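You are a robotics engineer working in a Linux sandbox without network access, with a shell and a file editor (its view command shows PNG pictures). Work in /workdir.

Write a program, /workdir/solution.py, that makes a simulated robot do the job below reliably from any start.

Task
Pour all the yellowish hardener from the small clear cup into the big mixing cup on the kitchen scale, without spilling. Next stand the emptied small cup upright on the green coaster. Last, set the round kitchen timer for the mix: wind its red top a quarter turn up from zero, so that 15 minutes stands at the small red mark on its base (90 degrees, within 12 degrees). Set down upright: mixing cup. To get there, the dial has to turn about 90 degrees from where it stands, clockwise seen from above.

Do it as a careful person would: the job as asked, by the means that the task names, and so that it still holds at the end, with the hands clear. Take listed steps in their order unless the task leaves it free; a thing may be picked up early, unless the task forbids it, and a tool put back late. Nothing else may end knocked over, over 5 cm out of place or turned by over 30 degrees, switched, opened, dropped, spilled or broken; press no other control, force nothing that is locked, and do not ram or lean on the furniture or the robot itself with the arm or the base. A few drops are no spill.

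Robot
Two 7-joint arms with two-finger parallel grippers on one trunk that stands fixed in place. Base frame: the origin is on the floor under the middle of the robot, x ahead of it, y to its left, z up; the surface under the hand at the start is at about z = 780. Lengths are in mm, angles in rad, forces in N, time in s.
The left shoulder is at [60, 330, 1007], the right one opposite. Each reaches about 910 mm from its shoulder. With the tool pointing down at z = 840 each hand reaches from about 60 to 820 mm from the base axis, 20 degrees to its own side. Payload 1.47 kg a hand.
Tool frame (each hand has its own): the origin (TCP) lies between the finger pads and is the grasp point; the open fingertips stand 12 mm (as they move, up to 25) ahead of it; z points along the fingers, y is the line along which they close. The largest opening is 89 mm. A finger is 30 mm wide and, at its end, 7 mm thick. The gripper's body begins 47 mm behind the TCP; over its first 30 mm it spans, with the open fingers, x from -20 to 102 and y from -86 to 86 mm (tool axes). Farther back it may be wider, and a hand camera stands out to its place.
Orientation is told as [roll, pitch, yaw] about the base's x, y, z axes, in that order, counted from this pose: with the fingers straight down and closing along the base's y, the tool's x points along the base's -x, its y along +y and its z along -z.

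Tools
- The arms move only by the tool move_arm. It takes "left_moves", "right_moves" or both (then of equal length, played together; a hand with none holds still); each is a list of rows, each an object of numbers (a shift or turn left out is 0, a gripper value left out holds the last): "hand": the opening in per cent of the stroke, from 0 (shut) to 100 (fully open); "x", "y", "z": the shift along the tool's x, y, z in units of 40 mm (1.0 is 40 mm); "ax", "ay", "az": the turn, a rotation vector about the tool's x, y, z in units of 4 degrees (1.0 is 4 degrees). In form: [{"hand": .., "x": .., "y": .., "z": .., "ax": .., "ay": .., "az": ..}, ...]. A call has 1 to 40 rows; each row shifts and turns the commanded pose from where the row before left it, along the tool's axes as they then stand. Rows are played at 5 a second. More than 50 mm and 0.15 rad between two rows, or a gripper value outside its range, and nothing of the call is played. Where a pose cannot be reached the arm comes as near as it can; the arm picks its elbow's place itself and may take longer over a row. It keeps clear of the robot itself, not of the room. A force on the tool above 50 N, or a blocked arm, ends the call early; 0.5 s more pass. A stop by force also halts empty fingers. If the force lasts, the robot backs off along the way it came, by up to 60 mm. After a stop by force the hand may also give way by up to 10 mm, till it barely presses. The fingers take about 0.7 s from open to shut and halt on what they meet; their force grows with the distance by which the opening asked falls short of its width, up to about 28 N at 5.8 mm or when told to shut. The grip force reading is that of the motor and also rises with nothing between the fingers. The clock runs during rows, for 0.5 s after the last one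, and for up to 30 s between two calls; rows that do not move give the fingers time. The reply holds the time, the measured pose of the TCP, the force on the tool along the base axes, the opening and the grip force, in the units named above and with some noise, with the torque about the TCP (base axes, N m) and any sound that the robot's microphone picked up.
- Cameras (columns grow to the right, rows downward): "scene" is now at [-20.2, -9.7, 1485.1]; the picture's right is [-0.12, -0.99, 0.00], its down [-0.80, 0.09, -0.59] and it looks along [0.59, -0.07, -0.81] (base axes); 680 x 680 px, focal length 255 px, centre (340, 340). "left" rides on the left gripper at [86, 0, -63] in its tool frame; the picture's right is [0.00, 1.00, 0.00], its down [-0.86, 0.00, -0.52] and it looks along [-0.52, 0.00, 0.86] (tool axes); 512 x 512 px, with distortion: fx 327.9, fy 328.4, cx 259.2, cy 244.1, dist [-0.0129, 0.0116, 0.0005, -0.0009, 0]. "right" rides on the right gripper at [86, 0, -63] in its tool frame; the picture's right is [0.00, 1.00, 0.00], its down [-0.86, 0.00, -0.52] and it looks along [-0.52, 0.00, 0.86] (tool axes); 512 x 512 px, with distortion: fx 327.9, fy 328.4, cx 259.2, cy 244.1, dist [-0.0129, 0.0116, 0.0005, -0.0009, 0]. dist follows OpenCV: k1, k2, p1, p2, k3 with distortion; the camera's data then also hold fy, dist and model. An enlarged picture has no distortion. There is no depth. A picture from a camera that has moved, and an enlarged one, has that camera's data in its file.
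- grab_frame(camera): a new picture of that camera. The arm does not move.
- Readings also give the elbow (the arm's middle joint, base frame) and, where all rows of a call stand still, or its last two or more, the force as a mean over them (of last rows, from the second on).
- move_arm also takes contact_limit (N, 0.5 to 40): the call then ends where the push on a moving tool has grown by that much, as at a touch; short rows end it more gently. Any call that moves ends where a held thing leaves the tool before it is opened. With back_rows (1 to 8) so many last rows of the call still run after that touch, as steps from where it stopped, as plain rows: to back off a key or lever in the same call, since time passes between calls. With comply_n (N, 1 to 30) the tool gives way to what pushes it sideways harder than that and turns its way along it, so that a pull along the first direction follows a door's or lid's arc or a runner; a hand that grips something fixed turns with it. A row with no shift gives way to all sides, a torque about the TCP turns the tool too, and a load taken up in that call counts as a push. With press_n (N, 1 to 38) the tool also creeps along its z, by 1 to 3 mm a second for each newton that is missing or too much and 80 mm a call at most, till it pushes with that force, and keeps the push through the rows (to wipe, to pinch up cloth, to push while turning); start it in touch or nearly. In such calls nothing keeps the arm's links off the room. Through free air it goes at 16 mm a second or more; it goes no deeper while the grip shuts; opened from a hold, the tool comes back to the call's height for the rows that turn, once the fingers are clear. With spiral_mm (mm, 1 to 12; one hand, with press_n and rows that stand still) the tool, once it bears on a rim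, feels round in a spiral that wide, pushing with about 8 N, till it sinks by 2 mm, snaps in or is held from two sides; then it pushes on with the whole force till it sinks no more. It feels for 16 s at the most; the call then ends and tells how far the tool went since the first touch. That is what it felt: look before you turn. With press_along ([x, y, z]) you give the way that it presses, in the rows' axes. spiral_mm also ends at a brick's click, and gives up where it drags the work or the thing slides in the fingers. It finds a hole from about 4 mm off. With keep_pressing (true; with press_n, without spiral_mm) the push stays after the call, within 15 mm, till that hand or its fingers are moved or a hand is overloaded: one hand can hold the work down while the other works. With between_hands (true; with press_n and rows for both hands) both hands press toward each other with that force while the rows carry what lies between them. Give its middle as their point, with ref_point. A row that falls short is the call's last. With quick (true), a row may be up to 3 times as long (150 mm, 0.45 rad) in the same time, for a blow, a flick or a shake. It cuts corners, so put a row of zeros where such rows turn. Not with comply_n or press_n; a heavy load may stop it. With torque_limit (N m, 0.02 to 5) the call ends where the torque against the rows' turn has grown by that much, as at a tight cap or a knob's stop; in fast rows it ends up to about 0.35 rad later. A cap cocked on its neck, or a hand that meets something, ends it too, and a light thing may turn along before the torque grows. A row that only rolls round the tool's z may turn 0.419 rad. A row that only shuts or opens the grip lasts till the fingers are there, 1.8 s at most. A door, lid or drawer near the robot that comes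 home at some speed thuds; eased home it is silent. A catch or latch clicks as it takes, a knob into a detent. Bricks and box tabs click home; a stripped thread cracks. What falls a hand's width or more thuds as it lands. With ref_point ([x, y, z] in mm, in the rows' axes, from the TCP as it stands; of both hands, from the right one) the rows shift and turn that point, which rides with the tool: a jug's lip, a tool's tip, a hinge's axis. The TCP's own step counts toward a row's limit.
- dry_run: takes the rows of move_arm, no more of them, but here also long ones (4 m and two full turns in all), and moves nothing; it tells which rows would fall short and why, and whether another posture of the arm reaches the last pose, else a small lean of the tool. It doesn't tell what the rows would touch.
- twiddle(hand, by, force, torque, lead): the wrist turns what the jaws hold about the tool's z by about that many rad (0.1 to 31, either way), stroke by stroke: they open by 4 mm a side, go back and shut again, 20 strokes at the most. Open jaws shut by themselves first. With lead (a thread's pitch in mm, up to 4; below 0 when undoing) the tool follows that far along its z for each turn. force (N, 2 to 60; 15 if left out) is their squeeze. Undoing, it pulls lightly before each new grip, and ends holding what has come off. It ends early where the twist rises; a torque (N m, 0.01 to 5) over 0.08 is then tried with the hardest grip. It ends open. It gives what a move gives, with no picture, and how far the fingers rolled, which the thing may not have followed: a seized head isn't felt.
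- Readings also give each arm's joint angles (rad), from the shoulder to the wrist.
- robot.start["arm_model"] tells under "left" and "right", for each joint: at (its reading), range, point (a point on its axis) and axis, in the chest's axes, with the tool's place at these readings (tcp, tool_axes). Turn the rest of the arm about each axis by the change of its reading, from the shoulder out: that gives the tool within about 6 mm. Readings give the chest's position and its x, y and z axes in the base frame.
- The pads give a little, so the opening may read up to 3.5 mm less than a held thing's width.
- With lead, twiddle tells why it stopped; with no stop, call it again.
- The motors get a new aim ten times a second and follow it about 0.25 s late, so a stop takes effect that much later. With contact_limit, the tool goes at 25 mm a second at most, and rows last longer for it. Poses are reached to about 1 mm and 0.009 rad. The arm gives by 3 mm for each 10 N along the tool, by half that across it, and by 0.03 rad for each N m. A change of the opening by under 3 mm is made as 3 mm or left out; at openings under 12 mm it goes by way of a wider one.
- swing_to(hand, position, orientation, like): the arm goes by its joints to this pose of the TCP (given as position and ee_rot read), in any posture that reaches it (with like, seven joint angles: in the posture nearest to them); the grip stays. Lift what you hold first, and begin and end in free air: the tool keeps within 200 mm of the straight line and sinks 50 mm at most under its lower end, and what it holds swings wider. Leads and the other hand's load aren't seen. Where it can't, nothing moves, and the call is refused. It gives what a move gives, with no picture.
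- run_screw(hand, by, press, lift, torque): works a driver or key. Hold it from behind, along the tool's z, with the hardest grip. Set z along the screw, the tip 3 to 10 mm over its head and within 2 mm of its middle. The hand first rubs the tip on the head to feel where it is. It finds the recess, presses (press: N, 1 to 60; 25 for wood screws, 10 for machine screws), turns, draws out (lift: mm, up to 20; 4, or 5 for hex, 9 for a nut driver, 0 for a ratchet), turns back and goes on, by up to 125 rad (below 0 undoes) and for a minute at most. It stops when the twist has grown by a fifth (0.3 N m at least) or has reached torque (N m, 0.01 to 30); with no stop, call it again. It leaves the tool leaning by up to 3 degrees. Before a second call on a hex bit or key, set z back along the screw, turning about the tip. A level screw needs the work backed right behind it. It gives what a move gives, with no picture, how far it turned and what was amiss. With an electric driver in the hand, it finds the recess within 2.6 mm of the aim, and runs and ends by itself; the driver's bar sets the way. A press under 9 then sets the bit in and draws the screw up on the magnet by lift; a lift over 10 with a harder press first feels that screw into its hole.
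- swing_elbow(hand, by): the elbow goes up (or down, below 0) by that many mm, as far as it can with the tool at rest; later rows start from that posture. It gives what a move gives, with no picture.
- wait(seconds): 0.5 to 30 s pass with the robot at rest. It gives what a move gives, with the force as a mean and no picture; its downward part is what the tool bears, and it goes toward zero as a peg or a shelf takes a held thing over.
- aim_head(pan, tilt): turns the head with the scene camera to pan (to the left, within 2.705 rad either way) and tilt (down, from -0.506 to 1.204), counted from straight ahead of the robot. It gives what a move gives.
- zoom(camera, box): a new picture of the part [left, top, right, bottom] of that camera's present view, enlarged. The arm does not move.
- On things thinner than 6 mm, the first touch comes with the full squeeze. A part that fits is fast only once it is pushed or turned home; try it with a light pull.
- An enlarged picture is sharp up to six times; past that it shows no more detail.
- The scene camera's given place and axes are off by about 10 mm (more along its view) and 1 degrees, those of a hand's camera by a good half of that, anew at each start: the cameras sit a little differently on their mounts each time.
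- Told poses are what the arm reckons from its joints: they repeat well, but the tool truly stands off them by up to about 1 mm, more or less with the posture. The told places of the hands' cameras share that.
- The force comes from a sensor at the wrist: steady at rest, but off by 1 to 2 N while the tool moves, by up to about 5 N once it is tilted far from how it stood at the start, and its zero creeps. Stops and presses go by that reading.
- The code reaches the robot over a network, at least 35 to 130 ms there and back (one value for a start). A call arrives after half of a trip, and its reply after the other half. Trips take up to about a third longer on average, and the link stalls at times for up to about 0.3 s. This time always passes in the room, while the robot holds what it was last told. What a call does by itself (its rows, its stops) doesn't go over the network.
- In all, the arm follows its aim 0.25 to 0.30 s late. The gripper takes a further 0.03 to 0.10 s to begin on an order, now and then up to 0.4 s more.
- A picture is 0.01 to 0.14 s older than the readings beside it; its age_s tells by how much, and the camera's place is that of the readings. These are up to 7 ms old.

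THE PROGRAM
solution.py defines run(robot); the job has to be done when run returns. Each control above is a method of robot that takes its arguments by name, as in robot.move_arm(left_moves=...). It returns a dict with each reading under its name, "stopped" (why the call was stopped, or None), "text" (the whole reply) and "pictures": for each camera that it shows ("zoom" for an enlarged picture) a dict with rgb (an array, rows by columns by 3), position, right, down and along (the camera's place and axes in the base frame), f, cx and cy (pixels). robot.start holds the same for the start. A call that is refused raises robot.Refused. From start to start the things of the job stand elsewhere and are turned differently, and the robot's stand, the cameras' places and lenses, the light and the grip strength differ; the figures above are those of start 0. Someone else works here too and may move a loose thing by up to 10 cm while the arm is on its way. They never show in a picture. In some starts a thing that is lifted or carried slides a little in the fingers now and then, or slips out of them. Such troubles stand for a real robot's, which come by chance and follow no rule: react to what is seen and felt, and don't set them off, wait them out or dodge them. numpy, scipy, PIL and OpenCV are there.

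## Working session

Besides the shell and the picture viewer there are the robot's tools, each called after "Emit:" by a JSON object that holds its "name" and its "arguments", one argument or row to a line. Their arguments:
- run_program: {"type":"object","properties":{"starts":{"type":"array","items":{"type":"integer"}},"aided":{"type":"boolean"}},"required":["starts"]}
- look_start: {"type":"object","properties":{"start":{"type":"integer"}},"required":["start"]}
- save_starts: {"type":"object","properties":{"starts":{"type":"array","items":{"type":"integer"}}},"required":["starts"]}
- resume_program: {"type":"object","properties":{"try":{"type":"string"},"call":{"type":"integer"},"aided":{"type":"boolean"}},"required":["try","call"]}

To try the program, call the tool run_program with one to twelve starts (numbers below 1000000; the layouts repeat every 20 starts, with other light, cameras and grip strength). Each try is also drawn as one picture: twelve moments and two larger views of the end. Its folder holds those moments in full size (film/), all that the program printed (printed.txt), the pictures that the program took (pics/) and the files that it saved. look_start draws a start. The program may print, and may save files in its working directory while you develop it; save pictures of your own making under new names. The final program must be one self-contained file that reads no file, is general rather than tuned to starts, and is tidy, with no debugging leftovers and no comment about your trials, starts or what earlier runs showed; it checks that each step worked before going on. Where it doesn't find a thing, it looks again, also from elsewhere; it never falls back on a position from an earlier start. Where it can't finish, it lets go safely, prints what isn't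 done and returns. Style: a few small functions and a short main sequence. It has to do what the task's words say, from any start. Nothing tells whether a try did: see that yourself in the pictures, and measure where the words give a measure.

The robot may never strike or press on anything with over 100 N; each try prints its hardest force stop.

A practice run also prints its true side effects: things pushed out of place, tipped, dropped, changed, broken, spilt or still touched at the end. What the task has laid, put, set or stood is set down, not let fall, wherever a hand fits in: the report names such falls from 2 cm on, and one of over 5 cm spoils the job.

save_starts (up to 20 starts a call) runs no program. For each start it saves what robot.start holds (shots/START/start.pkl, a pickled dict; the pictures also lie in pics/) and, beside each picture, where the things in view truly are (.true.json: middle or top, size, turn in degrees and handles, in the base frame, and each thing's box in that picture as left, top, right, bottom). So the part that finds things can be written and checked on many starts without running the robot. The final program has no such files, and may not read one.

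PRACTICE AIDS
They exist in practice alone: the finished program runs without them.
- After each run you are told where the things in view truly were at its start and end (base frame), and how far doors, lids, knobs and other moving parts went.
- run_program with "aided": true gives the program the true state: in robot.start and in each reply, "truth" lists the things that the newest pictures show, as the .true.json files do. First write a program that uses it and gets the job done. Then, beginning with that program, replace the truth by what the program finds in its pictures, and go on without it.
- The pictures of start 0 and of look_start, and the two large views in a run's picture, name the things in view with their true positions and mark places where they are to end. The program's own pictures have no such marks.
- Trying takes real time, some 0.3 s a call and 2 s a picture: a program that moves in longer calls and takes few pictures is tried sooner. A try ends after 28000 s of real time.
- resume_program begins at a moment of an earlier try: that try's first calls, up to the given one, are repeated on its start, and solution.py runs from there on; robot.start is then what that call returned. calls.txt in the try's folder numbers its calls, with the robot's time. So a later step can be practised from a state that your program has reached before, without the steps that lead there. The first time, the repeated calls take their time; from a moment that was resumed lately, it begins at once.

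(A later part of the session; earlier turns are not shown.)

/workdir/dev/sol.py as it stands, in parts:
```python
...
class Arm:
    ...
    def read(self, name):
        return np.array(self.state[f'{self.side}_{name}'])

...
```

```bash
cd /workdir && sed -n 420,900p dev/sol.py
```

```text
def hover_empty(arm, point):
    arm.rise(140)
    arm.swing(*cup_view(arm, np.r_[point[:2], TABLE + SMALL_CUP.height], 270))


def withdraw(arm):
    """Opens the hand and takes it back and up, clear of the cup."""
    arm.hold = None
    arm.grip(STROKE)
    back = -70 * SIDE_HOLD.cup(*arm.pose())[1][:, 0]
    arm.shift(back, back + 80 * UP, step=15)


def reach_for_cup(arm, rim):
    """Brings the open fingers round the cup, looking on the way; tells whether it stayed in its place."""
    level, like = side_approach(arm, rim)
    arm.swing(*cup_view(arm, rim, 190, CUP_DIP))
    for offset, step in (([-70, 0, 20], 25), ([-45, 0, 0], 12), ([0, 0, 0], 12)):
        seen = see(arm.picture(), SMALL_CUP, rim, 20, depth=5)
        if seen is None or apart(seen, rim) > 5:
            return False
        arm.line([SIDE_HOLD.tool(seen + level @ offset, level)], step=step)
    seen = see(arm.picture(), SMALL_CUP, rim, 20, depth=5)
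    return seen is not None and apart(seen, rim) < 5


def measure_hold(arm, pic):
    """Measures how the cup sits in the fingers now; tells whether its rim shows where it belongs."""
    position, axes = arm.pose()
    for _ in range(2):
        rim, cup_axes = arm.hold.cup(position, axes)
        rim = see(pic, SMALL_CUP, rim, 15, depth=15, axes=cup_axes)
        if rim is None:
            return False
        foot = see(pic, CUP_FOOT, rim - CUP_DEPTH * cup_axes[:, 2], 20, depth=2, axes=cup_axes, enough=0.45)
        if foot is not None:
            cup_axes = turn(np.cross(cup_axes[:, 2], rim - foot) / CUP_DEPTH) @ cup_axes
        arm.hold = Hold((position - rim) @ cup_axes, cup_axes.T @ axes)
    return True


def check_hold(arm):
    """Follows any slide of the cup in the fingers, and gives the picture."""
    pic = arm.picture()
    measure_hold(arm, pic)
    return pic


def take_cup(arm, hint=None):
    """Finds the small cup, grips it from the side and lifts it."""
    arm.grip(STROKE)
    for _ in range(TRIES):
        rim = find(arm, SMALL_CUP, hover_empty, hint)
        if not arm.mount.any():
            rim[2] = TABLE + SMALL_CUP.height
            aside = 1.1 if arm.polar(rim)[0] > 330 else -1.2
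            views = [cup_view(arm, rim, 270), cup_view(arm, rim, 180, around=aside),
                     cup_view(arm, rim, 180), cup_view(arm, rim, 190, CUP_DIP)]
            found = survey(arm, SMALL_CUP, rim, views)
            if not found:
                continue
            rim = found[0]
        if reach_for_cup(arm, rim) and arm.pinch_cup():
            arm.free_place = rim if arm.free_place is None else arm.free_place
            arm.shift(20 * UP, step=8)
            check_hold(arm)
            arm.shift(80 * UP, step=20)
            return
        withdraw(arm)
    raise Trouble('the small cup could not be gripped')


def carry(arm, rim, level, like):
    arm.travel(*arm.hold.tool(rim, level), like, straight=True)
    check_hold(arm)


# ---------------------------------------------------------------- pouring

def hover_before_big(arm, big):
    """Carries the cup to where the camera sees the mixing cup past it, higher than that cup's rim."""
    radial = arm.polar(big)[1]
    rim = big + facing(radial) @ [-270, 0, 0]
    rim[2] = TABLE + BIG_CUP.height + 115
    like = np.array([-0.75 - radial, 0.45, 0.55, 2.1, -1.55, -0.6, 0.75])
    carry(arm, rim, facing(radial - 0.25), like)


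def pour_pose(big, level, degrees, height):
    """The small cup's rim and axes, tipped to the right with its lip over the mixing cup."""
    axes = level @ turn([np.radians(degrees), 0, 0])
    return big + level @ [0, 8, height] + axes @ [0, SMALL_CUP.radius, 0], axes


def liquid_share(arm):
    """The share of the tipped cup's inside that shows yellowish."""
    pic = check_hold(arm)
    rim, axes = arm.hold.cup(*arm.pose())
    tint = sample(pic, yellowish, rim + np.linspace(4, 38, 35)[:, None, None] * circle(120) @ axes.T)
    return np.mean(tint > np.nanmedian(tint) + 0.15)


def tip_out(arm, big, level):
    """Tips the cup slowly, lets it drain and rights it again; tells whether it is empty."""
    def follow(path, twist):
        arm.line([arm.hold.tool(*pour_pose(big, level, *point)) for point in path], step=12, twist=twist)

    for path, twist in ((POUR_PATH[:3], 0.06), (POUR_PATH[3:7], 0.025), (POUR_PATH[7:], 0.04)):
        follow(path, twist)
        check_hold(arm)
    for _ in range(TRIES):
        arm.note(arm.robot.wait(seconds=8))
        empty = liquid_share(arm) < 0.02
        if empty:
            break
    try:
        follow(POUR_PATH[-2:0:-1] + [(0, 200)], 0.08)
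    except Again:
        if not empty:
            raise
    return empty


def pour(arm):
    for _ in range(TRIES):
        big = find(arm, BIG_CUP, hover_before_big)
        big[2] = TABLE + BIG_CUP.height
        radial = arm.polar(big)[1]
        level = facing(radial + 0.26)
        carry(arm, *pour_pose(big, level, 0, 150), POUR_POSTURE)
        seen = see(arm.picture(), BIG_CUP, big, 40, depth=5, enough=0.3)
        if seen is not None and apart(seen, big) < 20 and tip_out(arm, np.r_[seen[:2], big[2]], level):
            return
        hover_before_big(arm, big)
    raise Trouble('the hardener could not be poured out')


# ---------------------------------------------------------------- setting down

def standing_pose(arm, place, height):
    """The tool's pose with the cup's foot at a height over a place on the table.

    A cup that has pivoted far in the fingers is left leaning, which keeps the wrist off the table."""
    lean = max(CUP_DIP - 0.1 + np.arcsin(arm.hold.grip[2, 2]), 0)
    axes = side_approach(arm, place)[0] @ turn([0, lean, 0])
    return arm.hold.tool(np.r_[place[:2], TABLE + height] + SMALL_CUP.height * axes[:, 2], axes)


def hover_loaded(arm, point):
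    """Carries the cup to where the camera sees the point through it."""
    level, like = side_approach(arm, point)
    carry(arm, np.r_[point[:2], TABLE + SMALL_CUP.height + 110] - 60 * level[:, 0], level, like)


def set_down(arm, place):
    """Lowers the cup onto a place until it stands, lets go and withdraws."""
    if not arm.line([standing_pose(arm, place, -15)], step=3, contact_limit=3):
        print('The cup was lowered all the way without a felt touch.')
    withdraw(arm)


def put_back(arm):
    """Sets the cup down where it first stood."""
    hover_loaded(arm, arm.free_place)
    arm.line([standing_pose(arm, arm.free_place, 100), standing_pose(arm, arm.free_place, 50)])
    set_down(arm, arm.free_place)


def stand_on_coaster(arm):
    """Stands the cup on the coaster and gives the place where it stands."""
    for _ in range(TRIES):
        coaster = find(arm, COASTER, hover_loaded)
        arm.line([standing_pose(arm, coaster, height) for height in (90, 25)])
        seen = see(check_hold(arm), COASTER, coaster, 25, depth=5)
        if seen is not None and apart(seen, coaster) < 8:
            break
        arm.shift(85 * UP)
    else:
        raise Trouble('the coaster did not stay in its place')
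    arm.line([standing_pose(arm, seen, COASTER.height + 8)], step=8)
    set_down(arm, seen)
    rim = np.r_[seen[:2], TABLE + COASTER.height + SMALL_CUP.height]
    hover_empty(arm, rim)
    pic = arm.picture()
    standing, under = see(pic, SMALL_CUP, rim, 40, depth=5), see(pic, COASTER, coaster, 40, depth=5)
    if standing is None or under is None or apart(standing, under) > 12:
        raise Again('the cup does not stand on the coaster')
    return standing


# ---------------------------------------------------------------- a cup that has fallen

def from_above(arm, point, heading, dip=np.pi / 2):
    """Pose and posture with the left fingers pointing down at a point and the camera toward the heading."""
    radial = arm.polar(point)[1]
    roll = azimuth_of(facing(heading - radial)[:, 0])
    return point, facing(heading) @ dipped(dip), np.array([-radial, 0.2, 0, 2.2, 0, 1.0, roll])


def view_table(arm):
    """Takes the left hand out of the head's view and gives how whitish the table shows, place by place."""
    arm.rise(220)
    arm.travel(*from_above(arm, arm.shoulder + PARKED, 0))
    arm.robot.aim_head(pan=0, tilt=0.9)
    return sample(enlarged(arm.robot, 'scene', TABLE_GRID.reshape(-1, 3)), whitish, TABLE_GRID)


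def whiter_places(arm, before):
    """The places on the table that show whiter than before, the clearest first."""
    whiter, places = uniform_filter(np.clip(np.nan_to_num(view_table(arm) - before), -0.1, 0.3), 21), []
    while whiter.max() > 0.06 and len(places) < TRIES:
        places.append(TABLE_GRID.reshape(-1, 3)[whiter.argmax()])
        whiter[np.linalg.norm(TABLE_GRID - places[-1], axis=2) < 90] = 0
    return places


def spot_lying(pic, guess, heading, reach):
    """The best score and middle for the silhouette of the cup on its side, with its mouth toward the heading."""
    axes, rays, eye = facing(heading) @ turn([0, np.pi / 2 - TAPER, 0]), circle(48), pic['position']
    middle = np.r_[guess[:2], TABLE + CUP_FOOT.radius + TAPER * CUP_DEPTH / 2]
    ends = np.vstack([middle + ((middle[2] - TABLE + TAPER * half) * rays + half * UP) @ axes.T
                      for half in (-CUP_DEPTH / 2, CUP_DEPTH / 2)])
    flat = eye + (ends - eye) * ((middle - eye)[2] / (ends - eye)[:, 2:]) - middle
    radii = np.min((flat @ rays.T).max(axis=0) / np.maximum(rays @ rays.T, 1e-3), axis=1)
    middle, score = spot(pic, SMALL_CUP._replace(is_rim=False, contrast=0.3, radius=radii), middle, reach)
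    return score, heading, middle


def see_fallen(pic, guess):
    """How the cup rests near the guess, a point on its axis and the heading of its mouth; None where it is not."""
    for rest, height in (('upright', SMALL_CUP.height), ('upside down', 5)):
        rim = see(pic, SMALL_CUP, np.r_[guess[:2], TABLE + height], 90, depth=10)
        if rim is not None:
            return rest, rim, None
    score, heading, middle = max(spot_lying(pic, guess, step, 90) for step in np.radians(range(0, 360, 10)))
    score, heading, middle = max(spot_lying(pic, middle, heading + step, 12) for step in np.radians(range(-12, 13, 3)))
    return ('lying', middle, heading) if score > 0.62 else None


def settle_over(arm, place):
    """Follows the fallen cup from above until two looks agree; gives what see_fallen tells."""
    heading = arm.polar(place)[1]
    with suppress(OutOfReach):
        for look in range(TRIES):
            arm.swing(*from_above(arm, np.r_[place[:2], TABLE + 220], heading))
            seen = see_fallen(arm.picture(), place)
            if seen is None or seen[1][0] < TABLE_GRID[..., 0].min():
                break
            if look and apart(seen[1], place) < 5:
                return seen
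            place, heading = seen[1], heading if seen[2] is None else seen[2]
    return None


def grip_from_above(arm, point, heading):
    """Grips and lifts the cup, with the fingers leaning so that they sit on a lying cup as on a standing one."""
    _, axes, like = from_above(arm, point, heading, CUP_DIP + np.pi / 2 - TAPER)
    arm.swing(point - 110 * axes[:, 2], axes, like)
    if arm.line([(point, axes)], step=5, contact_limit=4) or not arm.pinch_cup():
        arm.grip(STROKE)
    arm.rise(220)
    arm.swing(*from_above(arm, arm.shoulder + HIGH_UP, 0))


def turn_sideways(arm):
    """Brings the arm, high over the table, into its posture for work from the side."""
    level, like = side_approach(arm, arm.shoulder + HIGH_UP)
    arm.travel(arm.shoulder + HIGH_UP, level @ SIDE_HOLD.grip, like)


def take_fallen(arm, table):
    """Looks for the cup where the table has changed, and grips it however it has come to rest."""
    arm.grip(STROKE)
    places = whiter_places(arm, table) + [arm.free_place]
    seen = next(filter(None, (settle_over(arm, place) for place in places)), None)
    if seen is None:
        raise Trouble('the small cup fell and was not found again')
    rest, point, heading = seen
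    if rest == 'lying':
        grip_from_above(arm, point + facing(heading) @ [12, 0, 10], heading)
    elif rest == 'upside down':
        grip_from_above(arm, point + (CUP_DEPTH - 25) * UP, arm.polar(point)[1])
    else:
        turn_sideways(arm)
        take_cup(arm, point)


def recover_cup(arm, table):
    """Gets the emptied cup back into the fingers, mouth up; one that is held otherwise is laid down and taken anew."""
    for _ in range(TRIES):
        with suppress(Again):
            if not arm.hold:
                take_fallen(arm, table)
            if arm.hold:
                turn_sideways(arm)
                if measure_hold(arm, arm.picture()):
                    return
                put_back(arm)
    raise Trouble('the small cup fell and could not be taken up again')


# ---------------------------------------------------------------- the timer

def hover_timer(arm, point):
    """Points the right hand down over a point; near the shoulder the wrist has to fold the other way."""
    distance, radial = arm.polar(point)
    if distance < 290:
        yaw, like = radial + 0.53, [radial + 0.9, -0.6, -0.55, 2.4, 2.8, -1.3, 0]
    else:
        yaw, like = radial + np.pi, [radial, -0.2, 0, 2.2, 0, 1.2, 0]
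    like[6] = -2.4
    arm.rise(220)
    arm.swing(np.r_[point[:2], TABLE + 240], facing(yaw - like[6]) @ DOWN, np.array(like))


def over_timer(arm, timer, roll):
    """Pose and posture just over the timer, with the last joint at `roll`."""
    like = arm.read('joint angles')
    yaw = azimuth_of(-arm.pose()[1][:, 0]) + like[6] - roll
    return np.r_[timer[:2], TABLE + 95], facing(yaw) @ DOWN, np.r_[like[:6], roll]


def dial_print(views):
    """The ink of the timer's numerals, degree by degree from the red mark; None where the mark does not show."""
    rays = circle(360)
    nearest = np.argmax([rays @ (pic['position'] - centre) for pic, centre in views], axis=0)

    def strip(shade, low, high):
        wall = TIMER.radius * rays + np.linspace(low, high, 9)[:, None, None] * UP
        rows = np.nan_to_num([sample(pic, shade, centre + wall).mean(axis=0) for pic, centre in views])
        return np.choose(nearest, rows - median_filter(rows, (1, 45), mode='wrap'))

    mark = uniform_filter1d(strip(red, -30, -24), 5, mode='wrap')
    ink = uniform_filter1d(np.clip(-strip(pale, -11, -7), 0, 0.15), 5, mode='wrap')
    return np.roll(ink - ink.mean(), -mark.argmax()) if mark.max() > 0.12 else None


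def read_timer(arm, timer=None):
    """Looks at the timer from all round, first at the place given; gives its place and its print."""
    for _ in range(TRIES):
        if timer is None:
            timer = np.r_[find(arm, TIMER, hover_timer)[:2], TABLE + TIMER.height]
        found = survey(arm, TIMER, timer, [over_timer(arm, timer, roll) for roll in np.linspace(-2.4, 2.4, 5)])
        ink = dial_print(found[1]) if found else None
        if ink is not None:
            return found[0], ink
        timer = None
    raise Trouble('the timer could not be read')


def turn_dial(arm, timer, angle, cup):
    """Turns the timer's top clockwise, pressing on it so that the base stays; the fingers keep away from the cup."""
    across = azimuth_of(-arm.pose()[1][:, 0]) + arm.read('joint angles')[6] - azimuth_of(cup - timer)
    arm.swing(*over_timer(arm, timer, (across + np.pi / 2) % np.pi - np.pi / 2 - angle / 2))
    seen = see(arm.picture(), TIMER, timer, 30, depth=5)
    if seen is None or apart(seen, timer) > 4:
        return
    if not arm.line([(np.r_[timer[:2], TABLE + 60], arm.pose()[1])], step=5, contact_limit=6):
        arm.grip(66)
        arm.grip(0)
        if arm.read('width') > 55:
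            count = int(abs(angle) / 0.1) + 1
            arm.play([{}] * 5, press_n=10)
            arm.play([{}] * 3 + [{'az': float(np.degrees(angle)) / 4 / count}] * count + [{}] * 3, press_n=10)
        arm.grip(STROKE)
    arm.shift(50 * UP, step=15)


def wind_timer(arm, cup):
    """Winds the timer until its print has moved past the red mark by a quarter turn."""
    timer, at_zero = read_timer(arm)
    wound = 0
    for _ in range(TRIES):
        turn_dial(arm, timer, np.radians(WIND + RUN_DOWN - wound), cup)
        timer, ink = read_timer(arm, timer)
        wound = max(range(-10, 140), key=lambda degrees: at_zero @ np.roll(ink, degrees))
        if abs(wound - WIND) <= 6:
            return
    raise Trouble(f'the timer stands at {wound} degrees')


# ---------------------------------------------------------------- the job

def with_cup(arm, take, step):
    """Does a step with the cup in the hand, taking the cup anew where that is needed."""
    for _ in range(TRIES):
        try:
            if not arm.hold:
                take()
            return step(arm)
        except Again as why:
            print(f'Once more: {why}.')
    raise Trouble('the cup was lost too often')


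def clear_hand(arm):
    """Puts a cup that is still held back where it was taken from, opens the hand and lifts it clear."""
    try:
        if arm.hold:
            put_back(arm)
        elif arm.opening < STROKE:
            arm.grip(STROKE)
        arm.rise(220)
    except Trouble as why:
        print(f'The {arm.side} hand could not be cleared: {why}.')


def run(robot):
    left, right = Arm(robot, 'left'), Arm(robot, 'right')
    to_do = ['pour the hardener', 'stand the small cup on the coaster', 'set the timer']
    try:
        right.line([(right.shoulder + PARKED, DOWN)], step=40)
        table = view_table(left)
        with_cup(left, lambda: take_cup(left), pour)
        to_do.pop(0)
        cup = with_cup(left, lambda: recover_cup(left, table), stand_on_coaster)
        to_do.pop(0)
        hover_empty(left, left.shoulder + [320, 120, 0])
        wind_timer(right, cup)
    except (Trouble, robot.Refused) as why:
        print(f'Not done: {", ".join(to_do)} ({why}).')
    clear_hand(left)
    clear_hand(right)
```

```bash
cd /workdir && cat dev/wrap.py; cat dev/sl.sh; ls runs | tail -20
```

```text
# ======== dev logging ========
import time, traceback, pickle
_run, _see, _spot, _survey, _check, _share = run, see, spot, survey, check_hold, liquid_share
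LOG = []; TR = {}; ST = {'n': 0, 't': 0, 'best': 0, 'r': None}
NAMES = {'small cup': 'small mixing cup', 'mixing cup': 'mixing cup', 'coaster': 'resin coaster', 'timer': 'dial'}
def log(*a, show=False):
    s = '%3d %5.1f ' % (ST['n'], ST['t']) + ' '.join(str(np.round(x, 1).tolist()) if isinstance(x, np.ndarray) else str(x) for x in a)
    LOG.append(s)
    if show and ST.setdefault('shown', []).append(1) is None and len(ST['shown']) <= 7: print(s[:130])
class Spy:
    def __init__(s, robot): s._r = robot; s.start = robot.start; s.Refused = robot.Refused; s._t(robot.start)
    def _t(s, r):
        for t in r.get('truth', []) or []:
            n = t['name']
            if n not in ('small mixing cup', 'mixing cup', 'resin coaster', 'dial', 'kitchen timer', 'kitchen scale', 'funnel'): continue
            old = TR.get(n); TR[n] = t
            if n == 'small mixing cup' and ST['r'] and ST['r']['left_width'] < 80:
                p = np.array(ST['r']['left_position']); R = Rotation.from_euler('xyz', ST['r']['left_ee_rot']).as_matrix() @ DOWN
                it = R.T @ (np.array(t['centre']) - p); o = ST.get('it'); ST['it'] = it
                if o is not None and np.linalg.norm(it - o) > 2.5: log('SLID', np.round(it - o), 'tilt', t.get('tilt'), t['centre'], show=np.linalg.norm(it - o) > 10); ST['slid'] = ST.get('slid', 0) + 1
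            elif old and np.linalg.norm(np.array(t['centre']) - old['centre']) > 2.5 and not (n == 'small mixing cup' and ST.pop('it', None) is not None):
                log('MOVED', n, old['centre'], t['centre'], 'tilt', t.get('tilt'), show=True)
    def __getattr__(s, name):
        f = getattr(s._r, name)
        def g(**kw):
            ST['n'] += 1
            try: r = f(**kw)
            except s.Refused as e: log('REFUSED', name, str(e)[:150], show=True); raise
            if 't' in r: ST['t'] = r['t']
            if 'left_position' in r:
                ST['r'] = r
                if name in ('move_arm', 'swing_to'):
                    h = kw.get('hand') or ('left' if 'left_moves' in kw else 'right')
                    e = np.round(np.array(r[h + '_joint angles']) - kw['like'], 2).tolist() if 'like' in kw else ''
                    log(name, h, r[h + '_position'], 'w', r[h + '_width'], 'g', r[h + '_grasp_force'], 'F', r[h + '_ft_force'], 'q', np.round(r[h + '_joint angles'], 2).tolist(), 'DEV %s' % e if e and np.abs(e).max() > 0.15 else '')
                    extra = [l for l in r['text'].split('\n') if any(k in l for k in ('short', 'sound', 'heard', 'thud', 'click'))]
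                    if extra: log('TEXT', extra, show='thud' not in extra[0])
                if r['stopped']: log('STOP', r['stopped'][:52], show='changed by as much' not in r['stopped'])
            if r.get('pictures'): s._t(r)
            return r
        return g
def true_centre(thing):
    t = TR.get(NAMES.get(thing.name))
    return None if t is None else np.r_[t['centre'][:2], t['foot_top_z'][1] if 'foot_top_z' in t else TABLE + thing.height]
def spot(pic, thing, middle, reach, axes=LEVEL):
    c, s = _spot(pic, thing, middle, reach, axes); ST['best'] = max(ST['best'], s)
    if np.ndim(reach) and not np.ndim(thing.radius):
        t = true_centre(thing); log('HEAD', thing.name, c, '%.2f' % s, 'err', None if t is None else c - t)
    return c, s
def see(pic, thing, guess, reach, **kw):
    ST['best'] = 0; t0 = time.time(); c = _see(pic, thing, guess, reach, **kw); t = true_centre(thing)
    log('SEE', thing.name, reach, c, 'score %.2f' % ST['best'], 'err', None if t is None or c is None else c - t, '%.1fs' % (time.time() - t0), show=c is None and thing is not CUP_FOOT and reach != 90)
    return c
def survey(arm, thing, guess, poses):
    f = _survey(arm, thing, guess, poses); t = true_centre(thing)
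    log('SURVEY', thing.name, f and f[0], 'err', None if t is None or not f else f[0] - t, 'mount', arm.mount[:3], np.degrees(arm.mount[3:]), 'dial', TR.get('dial', {}).get('now'), show=not f)
    return f
def check_hold(arm):
    p = _check(arm); log('HOLD', arm.hold.offset, np.degrees(Rotation.from_matrix(SIDE_HOLD.grip @ arm.hold.grip.T).as_rotvec()), 'true', ST.get('it'), TR.get('small mixing cup', {}).get('tilt')); return p
def liquid_share(arm):
    v = _share(arm); log('LIQUID %.3f' % v); return v
_turn = turn_dial
def turn_dial(arm, timer, angle, cup):
    log('TURN %.1f' % np.degrees(angle), show=abs(np.degrees(angle) - 92.5) > 0.1); _turn(arm, timer, angle, cup)
_fallen, _lying = see_fallen, spot_lying
def spot_lying(*a):
    r = _lying(*a); ST['ly'] = max(ST.get('ly', 0), r[0]); return r
def see_fallen(pic, guess):
    ST['ly'] = 0; r = _fallen(pic, guess); t = TR.get('small mixing cup', {})
    log('FALLEN', guess, r and r[0], r and r[1], r and r[2] and '%.0f' % np.degrees(r[2]), '%.2f' % ST['ly'], 'true', t.get('centre'), t.get('tilt'), show=bool(r) and r[0] != ST.get('rest')); ST['rest'] = r and r[0]
    pickle.dump((pic, guess, t), open('fallen_%d.pkl' % ST['n'], 'wb'))
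    return r
_view = view_table
def view_table(arm):
    v = _view(arm); ST.setdefault('views', []).append(v)
    if len(ST['views']) > 1: pickle.dump((ST['views'][0], v, TR.get('small mixing cup')), open('view_%d.pkl' % ST['n'], 'wb'))
    return v
def run(robot):
    try: _run(Spy(robot))
    except Exception: log(traceback.format_exc()[-600:]); print(traceback.format_exc()[-160:])
    log('END'); print('slides', ST.get('slid', 0))
    open('log.txt', 'w').write('\n'.join(LOG) + '\n')
for d in "$@"; do echo "$d: $(grep -h 'SLID\|LIQUID\|STOP stopped (left hand): the held\|SHUTTLED\|REFUSED\|DROP\|thud' $d/log.txt | sed 's/LIQUID.*/L/; s/STOP.*/OUT/; s/REFUSED.*/REF/; s/TEXT.*/thud/; s/ tilt.*//; s/^ *[0-9]* *//; s/\.0//g; s/SLID //; s/, / /g' | tr '\n' ';')"; done
020_start5
020_start7
020_start8
021_start8
022_start13
022_start14
022_start17
022_start5
022_start7
022_start8
023_start1
023_start10
023_start15
023_start19
023_start3
023_start6
024_start11
024_start12
024_start16
024_start2
```

```bash
cd /workdir && cat runs/024_start11/printed.txt | head -30; grep -n "move_arm\|STOP\|FALLEN\|HOLD\|SEE" runs/024_start11/log.txt | cut -c1-200 | tail -75 | head -50; awk 'length > 120' dev/sol.py; python3 -m pyflakes dev/sol.py
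```

```text
 81 110.7 DROP [354.0, 166.3, 1000.0] 0.7
Once more: test drop.
102 135.8 FALLEN [375.0, 315.0, 820.0] lying [376.0, 333.0, 815.3] 80 0.99 true [377.0, 331.0, 815.0] 85
122 171.0 SEE small cup 15 None score 0.36 err None 0.2s
126 174.9 SEE small cup 15 None score 0.23 err None 0.2s
149 206.3 FALLEN [309.0, 255.0, 820.0] upside down [274.7, 256.1, 782.6] None 0.00 true [275.0, 254.0, 825.0] 180
156 219.1 STOP stopped in row 2 (left hand): the held thing left th
170 236.5 SEE small cup 15 None score 0.35 err None 0.2s
The cup was lowered all the way without a felt touch.
slides 0
124:104 139.5 SEE small cup 90 None score 0.25 err None 0.1s
125:104 139.5 SEE small cup 90 None score 0.12 err None 0.1s
126:104 139.5 FALLEN [376.0, 333.0, 815.3] lying [375.0, 333.0, 815.3] 83 0.86 true [377.0, 331.0, 815.0] 85
128:106 149.9 move_arm left [374.0, 323.2, 822.3] w 88.5 g 0.1 F [1.5, 1.2, -0.6] q [-0.03, -0.21, 0.26, 2.75, -0.54, 0.72, -1.03] 
129:107 151.2 move_arm left [374.1, 323.1, 822.4] w 75.5 g 0.0 F [1.6, 1.0, -0.5] q [-0.03, -0.21, 0.26, 2.75, -0.54, 0.72, -1.03] 
130:108 152.2 move_arm left [374.1, 323.1, 822.5] w 73.2 g 1.1 F [1.4, 1.1, -0.2] q [-0.03, -0.21, 0.26, 2.75, -0.54, 0.72, -1.03] 
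131:109 153.7 move_arm left [374.0, 323.1, 822.6] w 72.0 g 7.2 F [1.2, 1.3, 1.0] q [-0.02, -0.21, 0.26, 2.74, -0.54, 0.72, -1.03] 
132:110 155.9 move_arm left [373.2, 323.1, 999.5] w 72.0 g 6.5 F [1.5, 1.0, -0.7] q [0.08, -0.55, 0.19, 2.48, -0.32, 1.26, -1.35] 
144:122 171.0 SEE small cup 15 None score 0.36 err None 0.2s
148:126 174.9 SEE small cup 15 None score 0.23 err None 0.2s
149:126 174.9 HOLD [-9.5, 0.0, -32.0] [0.0, 0.0, 0.0] true [-4.4, -0.8, 10.6] 168
150:127 177.1 move_arm left [276.1, 250.0, 887.9] w 72.0 g 6.6 F [-2.5, -4.1, 1.9] q [-0.84, 0.37, 0.25, 2.56, -2.38, -1.14, 0.25] 
151:128 181.4 move_arm left [275.5, 250.8, 839.4] w 72.0 g 5.6 F [-3.1, -3.9, 1.7] q [-0.86, 0.55, 0.24, 2.53, -2.38, -1.01, 0.17] 
152:128 181.4 STOP stopped in row 18 (left hand): the force on the tool
153:129 182.9 move_arm left [275.5, 249.9, 839.4] w 88.8 g 0.2 F [-2.8, -3.9, 2.2] q [-0.86, 0.55, 0.24, 2.53, -2.38, -1.01, 0.16] 
154:130 185.8 move_arm left [280.8, 319.8, 919.2] w 88.8 g 0.1 F [-3.0, -4.0, 2.2] q [-0.87, 0.35, 0.13, 2.4, -2.51, -1.33, 0.31] 
155:131 186.8 move_arm left [280.9, 320.0, 919.1] w 88.8 g 0.2 F [-2.9, -3.9, 2.2] q [-0.87, 0.35, 0.13, 2.4, -2.51, -1.33, 0.31] 
156:132 188.5 move_arm left [280.7, 319.6, 1000.3] w 88.8 g 0.0 F [-2.8, -3.9, 2.0] q [-0.84, 0.13, 0.14, 2.36, -2.49, -1.53, 0.46] 
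170:149 206.3 SEE small cup 90 None score 0.13 err None 0.1s
171:149 206.3 SEE small cup 90 [274.7, 256.1, 782.6] score 0.82 err [-0.3, 2.1, -87.4] 0.2s
172:149 206.3 FALLEN [309.0, 255.0, 820.0] upside down [274.7, 256.1, 782.6] None 0.00 true [275.0, 254.0, 825.0] 180
174:151 207.8 SEE small cup 90 None score 0.15 err None 0.1s
175:151 207.8 SEE small cup 90 [274.7, 256.3, 783.6] score 0.84 err [-0.3, 2.3, -86.4] 0.2s
176:151 207.8 FALLEN [274.7, 256.1, 782.6] upside down [274.7, 256.3, 783.6] None 0.00 true [275.0, 254.0, 825.0] 180
178:153 215.1 move_arm left [274.5, 256.6, 846.7] w 88.8 g 0.1 F [1.5, 0.7, -0.2] q [0.32, -0.3, 0.01, 2.69, 0.0, 1.15, 0.0] 
179:154 216.4 move_arm left [274.4, 256.6, 846.7] w 76.0 g 0.1 F [1.4, 0.5, -0.4] q [0.32, -0.3, 0.01, 2.69, 0.0, 1.15, 0.0] 
180:155 217.4 move_arm left [274.4, 256.6, 846.7] w 72.8 g 0.0 F [1.4, 0.5, -0.5] q [0.32, -0.3, 0.01, 2.69, 0.0, 1.15, 0.0] 
181:156 219.1 move_arm left [274.6, 256.7, 846.3] w 72.0 g 0.0 F [1.5, 0.6, -0.5] q [0.32, -0.29, 0.01, 2.69, 0.0, 1.15, 0.0] 
182:156 219.1 STOP stopped in row 2 (left hand): the held thing left th
183:157 221.0 move_arm left [274.7, 256.6, 846.6] w 69.2 g 7.8 F [0.3, 1.2, 2.8] q [0.32, -0.29, 0.01, 2.69, 0.0, 1.15, 0.0] 
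184:158 223.1 move_arm left [274.4, 257.2, 998.5] w 69.2 g 7.2 F [1.6, 0.3, -0.9] q [0.31, -0.51, 0.01, 2.4, 0.0, 1.66, -0.0] 
196:170 236.5 SEE small cup 15 None score 0.35 err None 0.2s
200:174 241.2 SEE small cup 15 None score 0.22 err None 0.2s
201:174 241.2 HOLD [-9.5, 0.0, -32.0] [0.0, 0.0, 0.0] true [9.2, -0.4, 19.7] 97
202:175 243.3 move_arm left [275.6, 250.0, 886.8] w 69.2 g 6.6 F [-2.8, -3.9, 1.8] q [-0.83, 0.37, 0.24, 2.56, -2.37, -1.14, 0.25] 
203:176 248.4 move_arm left [275.8, 249.6, 824.0] w 69.2 g 7.3 F [-2.7, -3.1, 3.3] q [-0.85, 0.61, 0.23, 2.51, -2.38, -0.98, 0.14] 
204:177 249.9 move_arm left [275.8, 248.7, 823.7] w 88.8 g 0.1 F [-2.9, -3.9, 2.1] q [-0.85, 0.61, 0.23, 2.52, -2.38, -0.98, 0.14] 
205:178 253.6 move_arm left [280.2, 320.0, 902.2] w 88.8 g 0.1 F [-2.8, -3.9, 1.9] q [-0.85, 0.39, 0.12, 2.4, -2.51, -1.29, 0.29] 
206:179 254.7 move_arm left [280.2, 320.0, 902.3] w 88.8 g 0.0 F [-2.8, -4.0, 2.0] q [-0.85, 0.39, 0.12, 2.4, -2.51, -1.29, 0.29] 
207:180 256.1 move_arm left [279.9, 319.0, 1000.7] w 88.8 g 0.0 F [-2.7, -4.0, 2.1] q [-0.83, 0.12, 0.12, 2.37, -2.49, -1.53, 0.46] 
221:197 274.2 SEE small cup 90 None score 0.16 err None 0.1s
222:197 274.2 SEE small cup 90 None score 0.13 err None 0.1s
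223:197 274.2 FALLEN [270.0, 183.0, 820.0] lying [275.0, 225.0, 815.3] 267 0.87 true [275.0, 222.0, 815.0] 85
225:199 277.6 SEE small cup 90 None score 0.26 err None 0.1s
226:199 277.6 SEE small cup 90 None score 0.15 err None 0.1s
227:199 277.6 FALLEN [275.0, 225.0, 815.3] lying [273.0, 221.0, 815.3] 264 0.83 true [275.0, 222.0, 815.0] 85
229:201 285.3 move_arm left [272.5, 209.8, 825.1] w 88.8 g 0.1 F [1.4, 1.0, -0.7] q [0.53, -0.34, 0.24, 2.82, -0.3, 0.92, -0.7] 
230:202 286.6 move_arm left [272.4, 209.7, 825.1] w 76.0 g 0.4 F [1.4, 1.1, -0.8] q [0.53, -0.34, 0.24, 2.82, -0.3, 0.92, -0.7] 
231:203 287.9 move_arm left [272.5, 209.5, 825.4] w 74.8 g 3.4 F [1.2, 0.7, -0.3] q [0.53, -0.34, 0.24, 2.82, -0.3, 0.92, -0.7] 
232:204 289.1 move_arm left [272.2, 209.4, 826.1] w 73.5 g 9.4 F [0.9, 0.6, 0.2] q [0.53, -0.34, 0.24, 2.82, -0.3, 0.92, -0.7] 
python3.13: No module named pyflakes
```

```bash
cd /workdir && cp dev/sol.py dev/sol_v3.py && sed -i 's/standing_pose(arm, place, -15)/standing_pose(arm, place, -25)/' dev/sol.py && cat dev/sol.py dev/wrap.py > solution.py && python3 -c "import ast;ast.parse(open('solution.py').read())"
```

```text
(no output)
```

Emit:
{"name": "run_program", "arguments": {
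  "starts": [20,21,22,23,24,25,26,27,28,29],
  "aided": true
}}

```text
start 20: the program ran to its end; ended at 159 s after 132 calls; force stops 0; side effects: none; picture: runs/025_start20/film.png
truly, at the start (base frame, mm): small mixing cup middle [294.0, 117.0, 825.0], turned -168.0 degrees; mixing cup middle [799.0, 135.0, 882.0], turned 75.0 degrees; resin coaster middle [267.0, -35.0, 784.0], turned 167.0 degrees; dial middle [261.0, -160.0, 828.0], turned to 0.0 degrees (shut 0.0, open 355.0)
truly, at the end (base frame, mm): small mixing cup middle [268.0, -34.0, 834.0], turned -164.0 degrees; mixing cup middle [799.0, 135.0, 882.0], turned 75.0 degrees; resin coaster middle [267.0, -35.0, 784.0], turned 167.0 degrees; dial middle [261.0, -159.0, 828.0], turned to 90.5 degrees (shut 0.0, open 355.0); kitchen timer middle [261.0, -159.0, 797.0], turned 56.0 degrees; glove box middle [597.0, -156.0, 812.0], turned -98.0 degrees; masking tape middle [640.0, 530.0, 796.0], turned -90.0 degrees; funnel middle [650.0, 390.0, 846.0], turned 110.0 degrees
truly, parts that move: dial turns from 0 (shut) to 355 (open) degrees: 0 at the start, 0 to 92.5 on the way, 90.5 at the end; power key slides from 0 (shut) to 2 (open) mm: -0 at the start, -0 to -0 on the way, -0 at the end; tare key slides from 0 (shut) to 2 (open) mm: -0 at the start, -0 to -0 on the way, -0 at the end
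slides 0

start 21: the program ran to its end; ended at 163 s after 131 calls; force stops 0; side effects: none; picture: runs/025_start21/film.png
truly, at the start (base frame, mm): small mixing cup middle [387.0, 174.0, 825.0], turned 49.0 degrees; mixing cup middle [799.0, 85.0, 882.0], turned 75.0 degrees; resin coaster middle [425.0, -77.0, 784.0], turned -141.0 degrees; dial middle [236.0, -281.0, 828.0], turned to 0.0 degrees (shut 0.0, open 355.0)
truly, at the end (base frame, mm): small mixing cup middle [425.0, -76.0, 834.0], turned 47.0 degrees; mixing cup middle [799.0, 85.0, 882.0], turned 75.0 degrees; resin coaster middle [425.0, -77.0, 784.0], turned -141.0 degrees; dial middle [236.0, -281.0, 828.0], turned to 90.0 degrees (shut 0.0, open 355.0); kitchen timer middle [236.0, -281.0, 797.0], turned 82.0 degrees; masking tape middle [640.0, 480.0, 796.0], turned -90.0 degrees; funnel middle [650.0, 340.0, 846.0], turned 110.0 degrees; glove box middle [597.0, -206.0, 812.0], turned -97.0 degrees
truly, parts that move: dial turns from 0 (shut) to 355 (open) degrees: 0 at the start, 0 to 92.2 on the way, 90 at the end; power key slides from 0 (shut) to 2 (open) mm: -0 at the start, -0 to -0 on the way, -0 at the end; tare key slides from 0 (shut) to 2 (open) mm: -0 at the start, -0 to -0 on the way, -0 at the end
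slides 0

start 22: the program ran to its end; ended at 157 s after 132 calls; force stops 0; side effects: none; picture: runs/025_start22/film.png
truly, at the start (base frame, mm): small mixing cup middle [224.0, 263.0, 825.0], turned -83.0 degrees; mixing cup middle [799.0, 135.0, 882.0], turned 75.0 degrees; resin coaster middle [331.0, 113.0, 784.0], turned 107.0 degrees; dial middle [427.0, -5.0, 828.0], turned to 0.0 degrees (shut 0.0, open 355.0); kitchen timer middle [427.0, -5.0, 797.0], turned 96.0 degrees
truly, at the end (base frame, mm): small mixing cup middle [332.0, 113.0, 834.0], turned -84.0 degrees; mixing cup middle [799.0, 135.0, 882.0], turned 75.0 degrees; resin coaster middle [331.0, 113.0, 784.0], turned 107.0 degrees; dial middle [427.0, -5.0, 828.0], turned to 90.6 degrees (shut 0.0, open 355.0); kitchen timer middle [427.0, -5.0, 797.0], turned 96.0 degrees; glove box middle [597.0, -156.0, 812.0], turned -98.0 degrees; masking tape middle [640.0, 530.0, 796.0], turned -90.0 degrees; power key middle [719.0, 154.0, 801.0], slid to -0.0 (shut 0.0, open 2.0); funnel middle [650.0, 390.0, 846.0], turned 110.0 degrees; kitchen scale middle [792.0, 129.0, 792.0], turned -78.0 degrees
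truly, parts that move: dial turns from 0 (shut) to 355 (open) degrees: 0 at the start, 0 to 92.4 on the way, 90.6 at the end; power key slides from 0 (shut) to 2 (open) mm: -0 at the start, -0 to -0 on the way, -0 at the end; tare key slides from 0 (shut) to 2 (open) mm: -0 at the start, -0 to -0 on the way, -0 at the end
 26  24.5 REFUSED swing_to it found no way there; nothing moved
slides 0

start 23: the program ran to its end; ended at 155 s after 132 calls; force stops 0; side effects: none; picture: runs/025_start23/film.png
truly, at the start (base frame, mm): small mixing cup middle [452.0, 260.0, 825.0], turned -3.0 degrees; mixing cup middle [849.0, 135.0, 882.0], turned 75.0 degrees; resin coaster middle [302.0, 238.0, 784.0], turned 98.0 degrees; dial middle [342.0, -302.0, 828.0], turned to 0.0 degrees (shut 0.0, open 355.0)
truly, at the end (base frame, mm): small mixing cup middle [302.0, 239.0, 834.0], turned -30.0 degrees; mixing cup middle [849.0, 135.0, 882.0], turned 75.0 degrees; resin coaster middle [302.0, 238.0, 784.0], turned 98.0 degrees; dial middle [343.0, -302.0, 828.0], turned to 90.4 degrees (shut 0.0, open 355.0); kitchen timer middle [343.0, -302.0, 797.0], turned 66.0 degrees; glove box middle [647.0, -156.0, 812.0], turned -98.0 degrees; masking tape middle [690.0, 530.0, 796.0], turned -90.0 degrees; funnel middle [700.0, 390.0, 846.0], turned 110.0 degrees
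truly, parts that move: dial turns from 0 (shut) to 355 (open) degrees: 0 at the start, 0 to 92.4 on the way, 90.4 at the end; power key slides from 0 (shut) to 2 (open) mm: -0 at the start, -0 to -0 on the way, -0 at the end; tare key slides from 0 (shut) to 2 (open) mm: -0 at the start, -0 to -0 on the way, -0 at the end
slides 0

start 24: the program ran to its end; ended at 172 s after 132 calls; force stops 0; side effects: none; picture: runs/025_start24/film.png
truly, at the start (base frame, mm): small mixing cup middle [463.0, 24.0, 825.0], turned -43.0 degrees; mixing cup middle [849.0, 85.0, 882.0], turned 75.0 degrees; resin coaster middle [314.0, -20.0, 784.0], turned -149.0 degrees; dial middle [374.0, -427.0, 828.0], turned to 0.0 degrees (shut 0.0, open 355.0)
truly, at the end (base frame, mm): small mixing cup middle [313.0, -25.0, 834.0], turned -77.0 degrees; mixing cup middle [849.0, 85.0, 882.0], turned 75.0 degrees; resin coaster middle [313.0, -25.0, 784.0], turned -149.0 degrees; dial middle [374.0, -427.0, 828.0], turned to 89.9 degrees (shut 0.0, open 355.0); kitchen timer middle [374.0, -427.0, 797.0], turned -141.0 degrees; glove box middle [647.0, -206.0, 812.0], turned -97.0 degrees; latex glove middle [619.0, -722.0, 846.0]; masking tape middle [690.0, 480.0, 796.0], turned -90.0 degrees; glove box middle [623.0, -731.0, 813.0], turned -84.0 degrees; funnel middle [700.0, 340.0, 846.0], turned 110.0 degrees
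truly, parts that move: dial turns from 0 (shut) to 355 (open) degrees: 0 at the start, 0 to 92.1 on the way, 89.9 at the end; power key slides from 0 (shut) to 2 (open) mm: -0 at the start, -0 to -0 on the way, -0 at the end; tare key slides from 0 (shut) to 2 (open) mm: -0 at the start, -0 to -0 on the way, -0 at the end
 86 115.4 MOVED resin coaster [314.0, -20.0, 784.0] [313.0, -25.0, 784.0] tilt 0
slides 2

start 25: the program ran to its end; ended at 167 s after 133 calls; force stops 0; side effects: none; picture: runs/025_start25/film.png
truly, at the start (base frame, mm): small mixing cup middle [423.0, 158.0, 825.0], turned -161.0 degrees; mixing cup middle [799.0, 85.0, 882.0], turned 75.0 degrees; resin coaster middle [234.0, 184.0, 784.0], turned 180.0 degrees; dial middle [283.0, -405.0, 828.0], turned to 0.0 degrees (shut 0.0, open 355.0)
truly, at the end (base frame, mm): small mixing cup middle [235.0, 184.0, 834.0], turned 170.0 degrees; mixing cup middle [799.0, 85.0, 882.0], turned 75.0 degrees; resin coaster middle [234.0, 184.0, 784.0], turned 180.0 degrees; dial middle [283.0, -406.0, 828.0], turned to 90.1 degrees (shut 0.0, open 355.0); kitchen timer middle [283.0, -406.0, 797.0], turned 50.0 degrees; masking tape middle [640.0, 480.0, 796.0], turned -90.0 degrees; funnel middle [650.0, 340.0, 846.0], turned 110.0 degrees; glove box middle [597.0, -206.0, 812.0], turned -98.0 degrees; latex glove middle [559.0, -694.0, 853.0]; latex glove middle [569.0, -722.0, 846.0]
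truly, parts that move: dial turns from 0 (shut) to 355 (open) degrees: 0 at the start, 0 to 92.2 on the way, 90.1 at the end; power key slides from 0 (shut) to 2 (open) mm: -0 at the start, -0 to -0 on the way, -0 at the end; tare key slides from 0 (shut) to 2 (open) mm: -0 at the start, -0 to -0 on the way, -0 at the end
slides 1

start 26: the program ran to its end; ended at 159 s after 133 calls; force stops 0; side effects: none; picture: runs/025_start26/film.png
truly, at the start (base frame, mm): small mixing cup middle [267.0, 199.0, 825.0], turned -33.0 degrees; mixing cup middle [799.0, 185.0, 882.0], turned 75.0 degrees; resin coaster middle [312.0, 54.0, 784.0], turned 168.0 degrees; dial middle [340.0, -153.0, 828.0], turned to 0.0 degrees (shut 0.0, open 355.0)
truly, at the end (base frame, mm): small mixing cup middle [312.0, 55.0, 834.0], turned -30.0 degrees; mixing cup middle [799.0, 185.0, 882.0], turned 75.0 degrees; resin coaster middle [312.0, 54.0, 784.0], turned 168.0 degrees; dial middle [341.0, -153.0, 828.0], turned to 90.4 degrees (shut 0.0, open 355.0); kitchen timer middle [341.0, -153.0, 797.0], turned -154.0 degrees; glove box middle [597.0, -106.0, 812.0], turned -98.0 degrees; funnel middle [650.0, 440.0, 846.0], turned 110.0 degrees; masking tape middle [640.0, 580.0, 796.0], turned -90.0 degrees
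truly, parts that move: dial turns from 0 (shut) to 355 (open) degrees: 0 at the start, 0 to 92.2 on the way, 90.4 at the end; power key slides from 0 (shut) to 2 (open) mm: -0 at the start, -0 to -0 on the way, -0 at the end; tare key slides from 0 (shut) to 2 (open) mm: -0 at the start, -0 to -0 on the way, -0 at the end
slides 0

start 27: the program ran to its end; ended at 159 s after 133 calls; force stops 0; side effects: none; picture: runs/025_start27/film.png
truly, at the start (base frame, mm): small mixing cup middle [223.0, 207.0, 825.0], turned -1.0 degrees; mixing cup middle [799.0, 135.0, 882.0], turned 75.0 degrees; resin coaster middle [255.0, -90.0, 784.0], turned -40.0 degrees; dial middle [393.0, -126.0, 828.0], turned to 0.0 degrees (shut 0.0, open 355.0); kitchen timer middle [393.0, -126.0, 797.0], turned -17.0 degrees
truly, at the end (base frame, mm): small mixing cup middle [255.0, -91.0, 834.0], turned -7.0 degrees; mixing cup middle [799.0, 135.0, 882.0], turned 75.0 degrees; resin coaster middle [255.0, -90.0, 784.0], turned -40.0 degrees; dial middle [394.0, -125.0, 828.0], turned to 90.0 degrees (shut 0.0, open 355.0); kitchen timer middle [394.0, -125.0, 797.0], turned -17.0 degrees; glove box middle [597.0, -156.0, 812.0], turned -98.0 degrees; masking tape middle [640.0, 530.0, 796.0], turned -90.0 degrees; funnel middle [650.0, 390.0, 846.0], turned 110.0 degrees
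truly, parts that move: dial turns from 0 (shut) to 355 (open) degrees: 0 at the start, 0 to 92.1 on the way, 90 at the end; power key slides from 0 (shut) to 2 (open) mm: -0 at the start, -0 to -0 on the way, -0 at the end; tare key slides from 0 (shut) to 2 (open) mm: -0 at the start, -0 to -0 on the way, -0 at the end
slides 3

start 28: the program ran to its end; ended at 159 s after 132 calls; force stops 0; side effects: none; picture: runs/025_start28/film.png
truly, at the start (base frame, mm): small mixing cup middle [394.0, 91.0, 825.0], turned 2.0 degrees; mixing cup middle [849.0, 135.0, 882.0], turned 75.0 degrees; resin coaster middle [288.0, -52.0, 784.0], turned 90.0 degrees; dial middle [438.0, -171.0, 828.0], turned to 0.0 degrees (shut 0.0, open 355.0)
truly, at the end (base frame, mm): small mixing cup middle [287.0, -52.0, 834.0], turned -17.0 degrees; mixing cup middle [849.0, 135.0, 882.0], turned 75.0 degrees; resin coaster middle [288.0, -52.0, 784.0], turned 90.0 degrees; dial middle [439.0, -171.0, 828.0], turned to 90.2 degrees (shut 0.0, open 355.0); kitchen timer middle [439.0, -171.0, 797.0], turned -45.0 degrees; glove box middle [647.0, -156.0, 812.0], turned -98.0 degrees; masking tape middle [690.0, 530.0, 796.0], turned -90.0 degrees; funnel middle [700.0, 390.0, 846.0], turned 110.0 degrees
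truly, parts that move: dial turns from 0 (shut) to 355 (open) degrees: 0 at the start, 0 to 92.3 on the way, 90.2 at the end; power key slides from 0 (shut) to 2 (open) mm: -0 at the start, -0 to -0 on the way, -0 at the end; tare key slides from 0 (shut) to 2 (open) mm: -0 at the start, -0 to -0 on the way, -0 at the end
slides 0

start 29: the program ran to its end; ended at 168 s after 132 calls; force stops 0; side effects: none; picture: runs/025_start29/film.png
truly, at the start (base frame, mm): small mixing cup middle [313.0, 132.0, 825.0], turned -83.0 degrees; mixing cup middle [849.0, 85.0, 882.0], turned 75.0 degrees; resin coaster middle [311.0, -31.0, 784.0], turned -14.0 degrees; dial middle [487.0, -282.0, 828.0], turned to 0.0 degrees (shut 0.0, open 355.0)
truly, at the end (base frame, mm): small mixing cup middle [311.0, -30.0, 834.0], turned -87.0 degrees; mixing cup middle [849.0, 85.0, 882.0], turned 75.0 degrees; resin coaster middle [311.0, -31.0, 784.0], turned -14.0 degrees; dial middle [488.0, -282.0, 828.0], turned to 90.0 degrees (shut 0.0, open 355.0); kitchen timer middle [488.0, -282.0, 797.0], turned 18.0 degrees; glove box middle [647.0, -206.0, 812.0], turned -97.0 degrees; masking tape middle [690.0, 480.0, 796.0], turned -90.0 degrees; funnel middle [700.0, 340.0, 846.0], turned 110.0 degrees; latex glove middle [609.0, -694.0, 853.0]
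truly, parts that move: dial turns from 0 (shut) to 355 (open) degrees: 0 at the start, 0 to 92.1 on the way, 90 at the end; power key slides from 0 (shut) to 2 (open) mm: -0 at the start, -0 to -0 on the way, -0 at the end; tare key slides from 0 (shut) to 2 (open) mm: -0 at the start, -0 to -0 on the way, -0 at the end
slides 0
```

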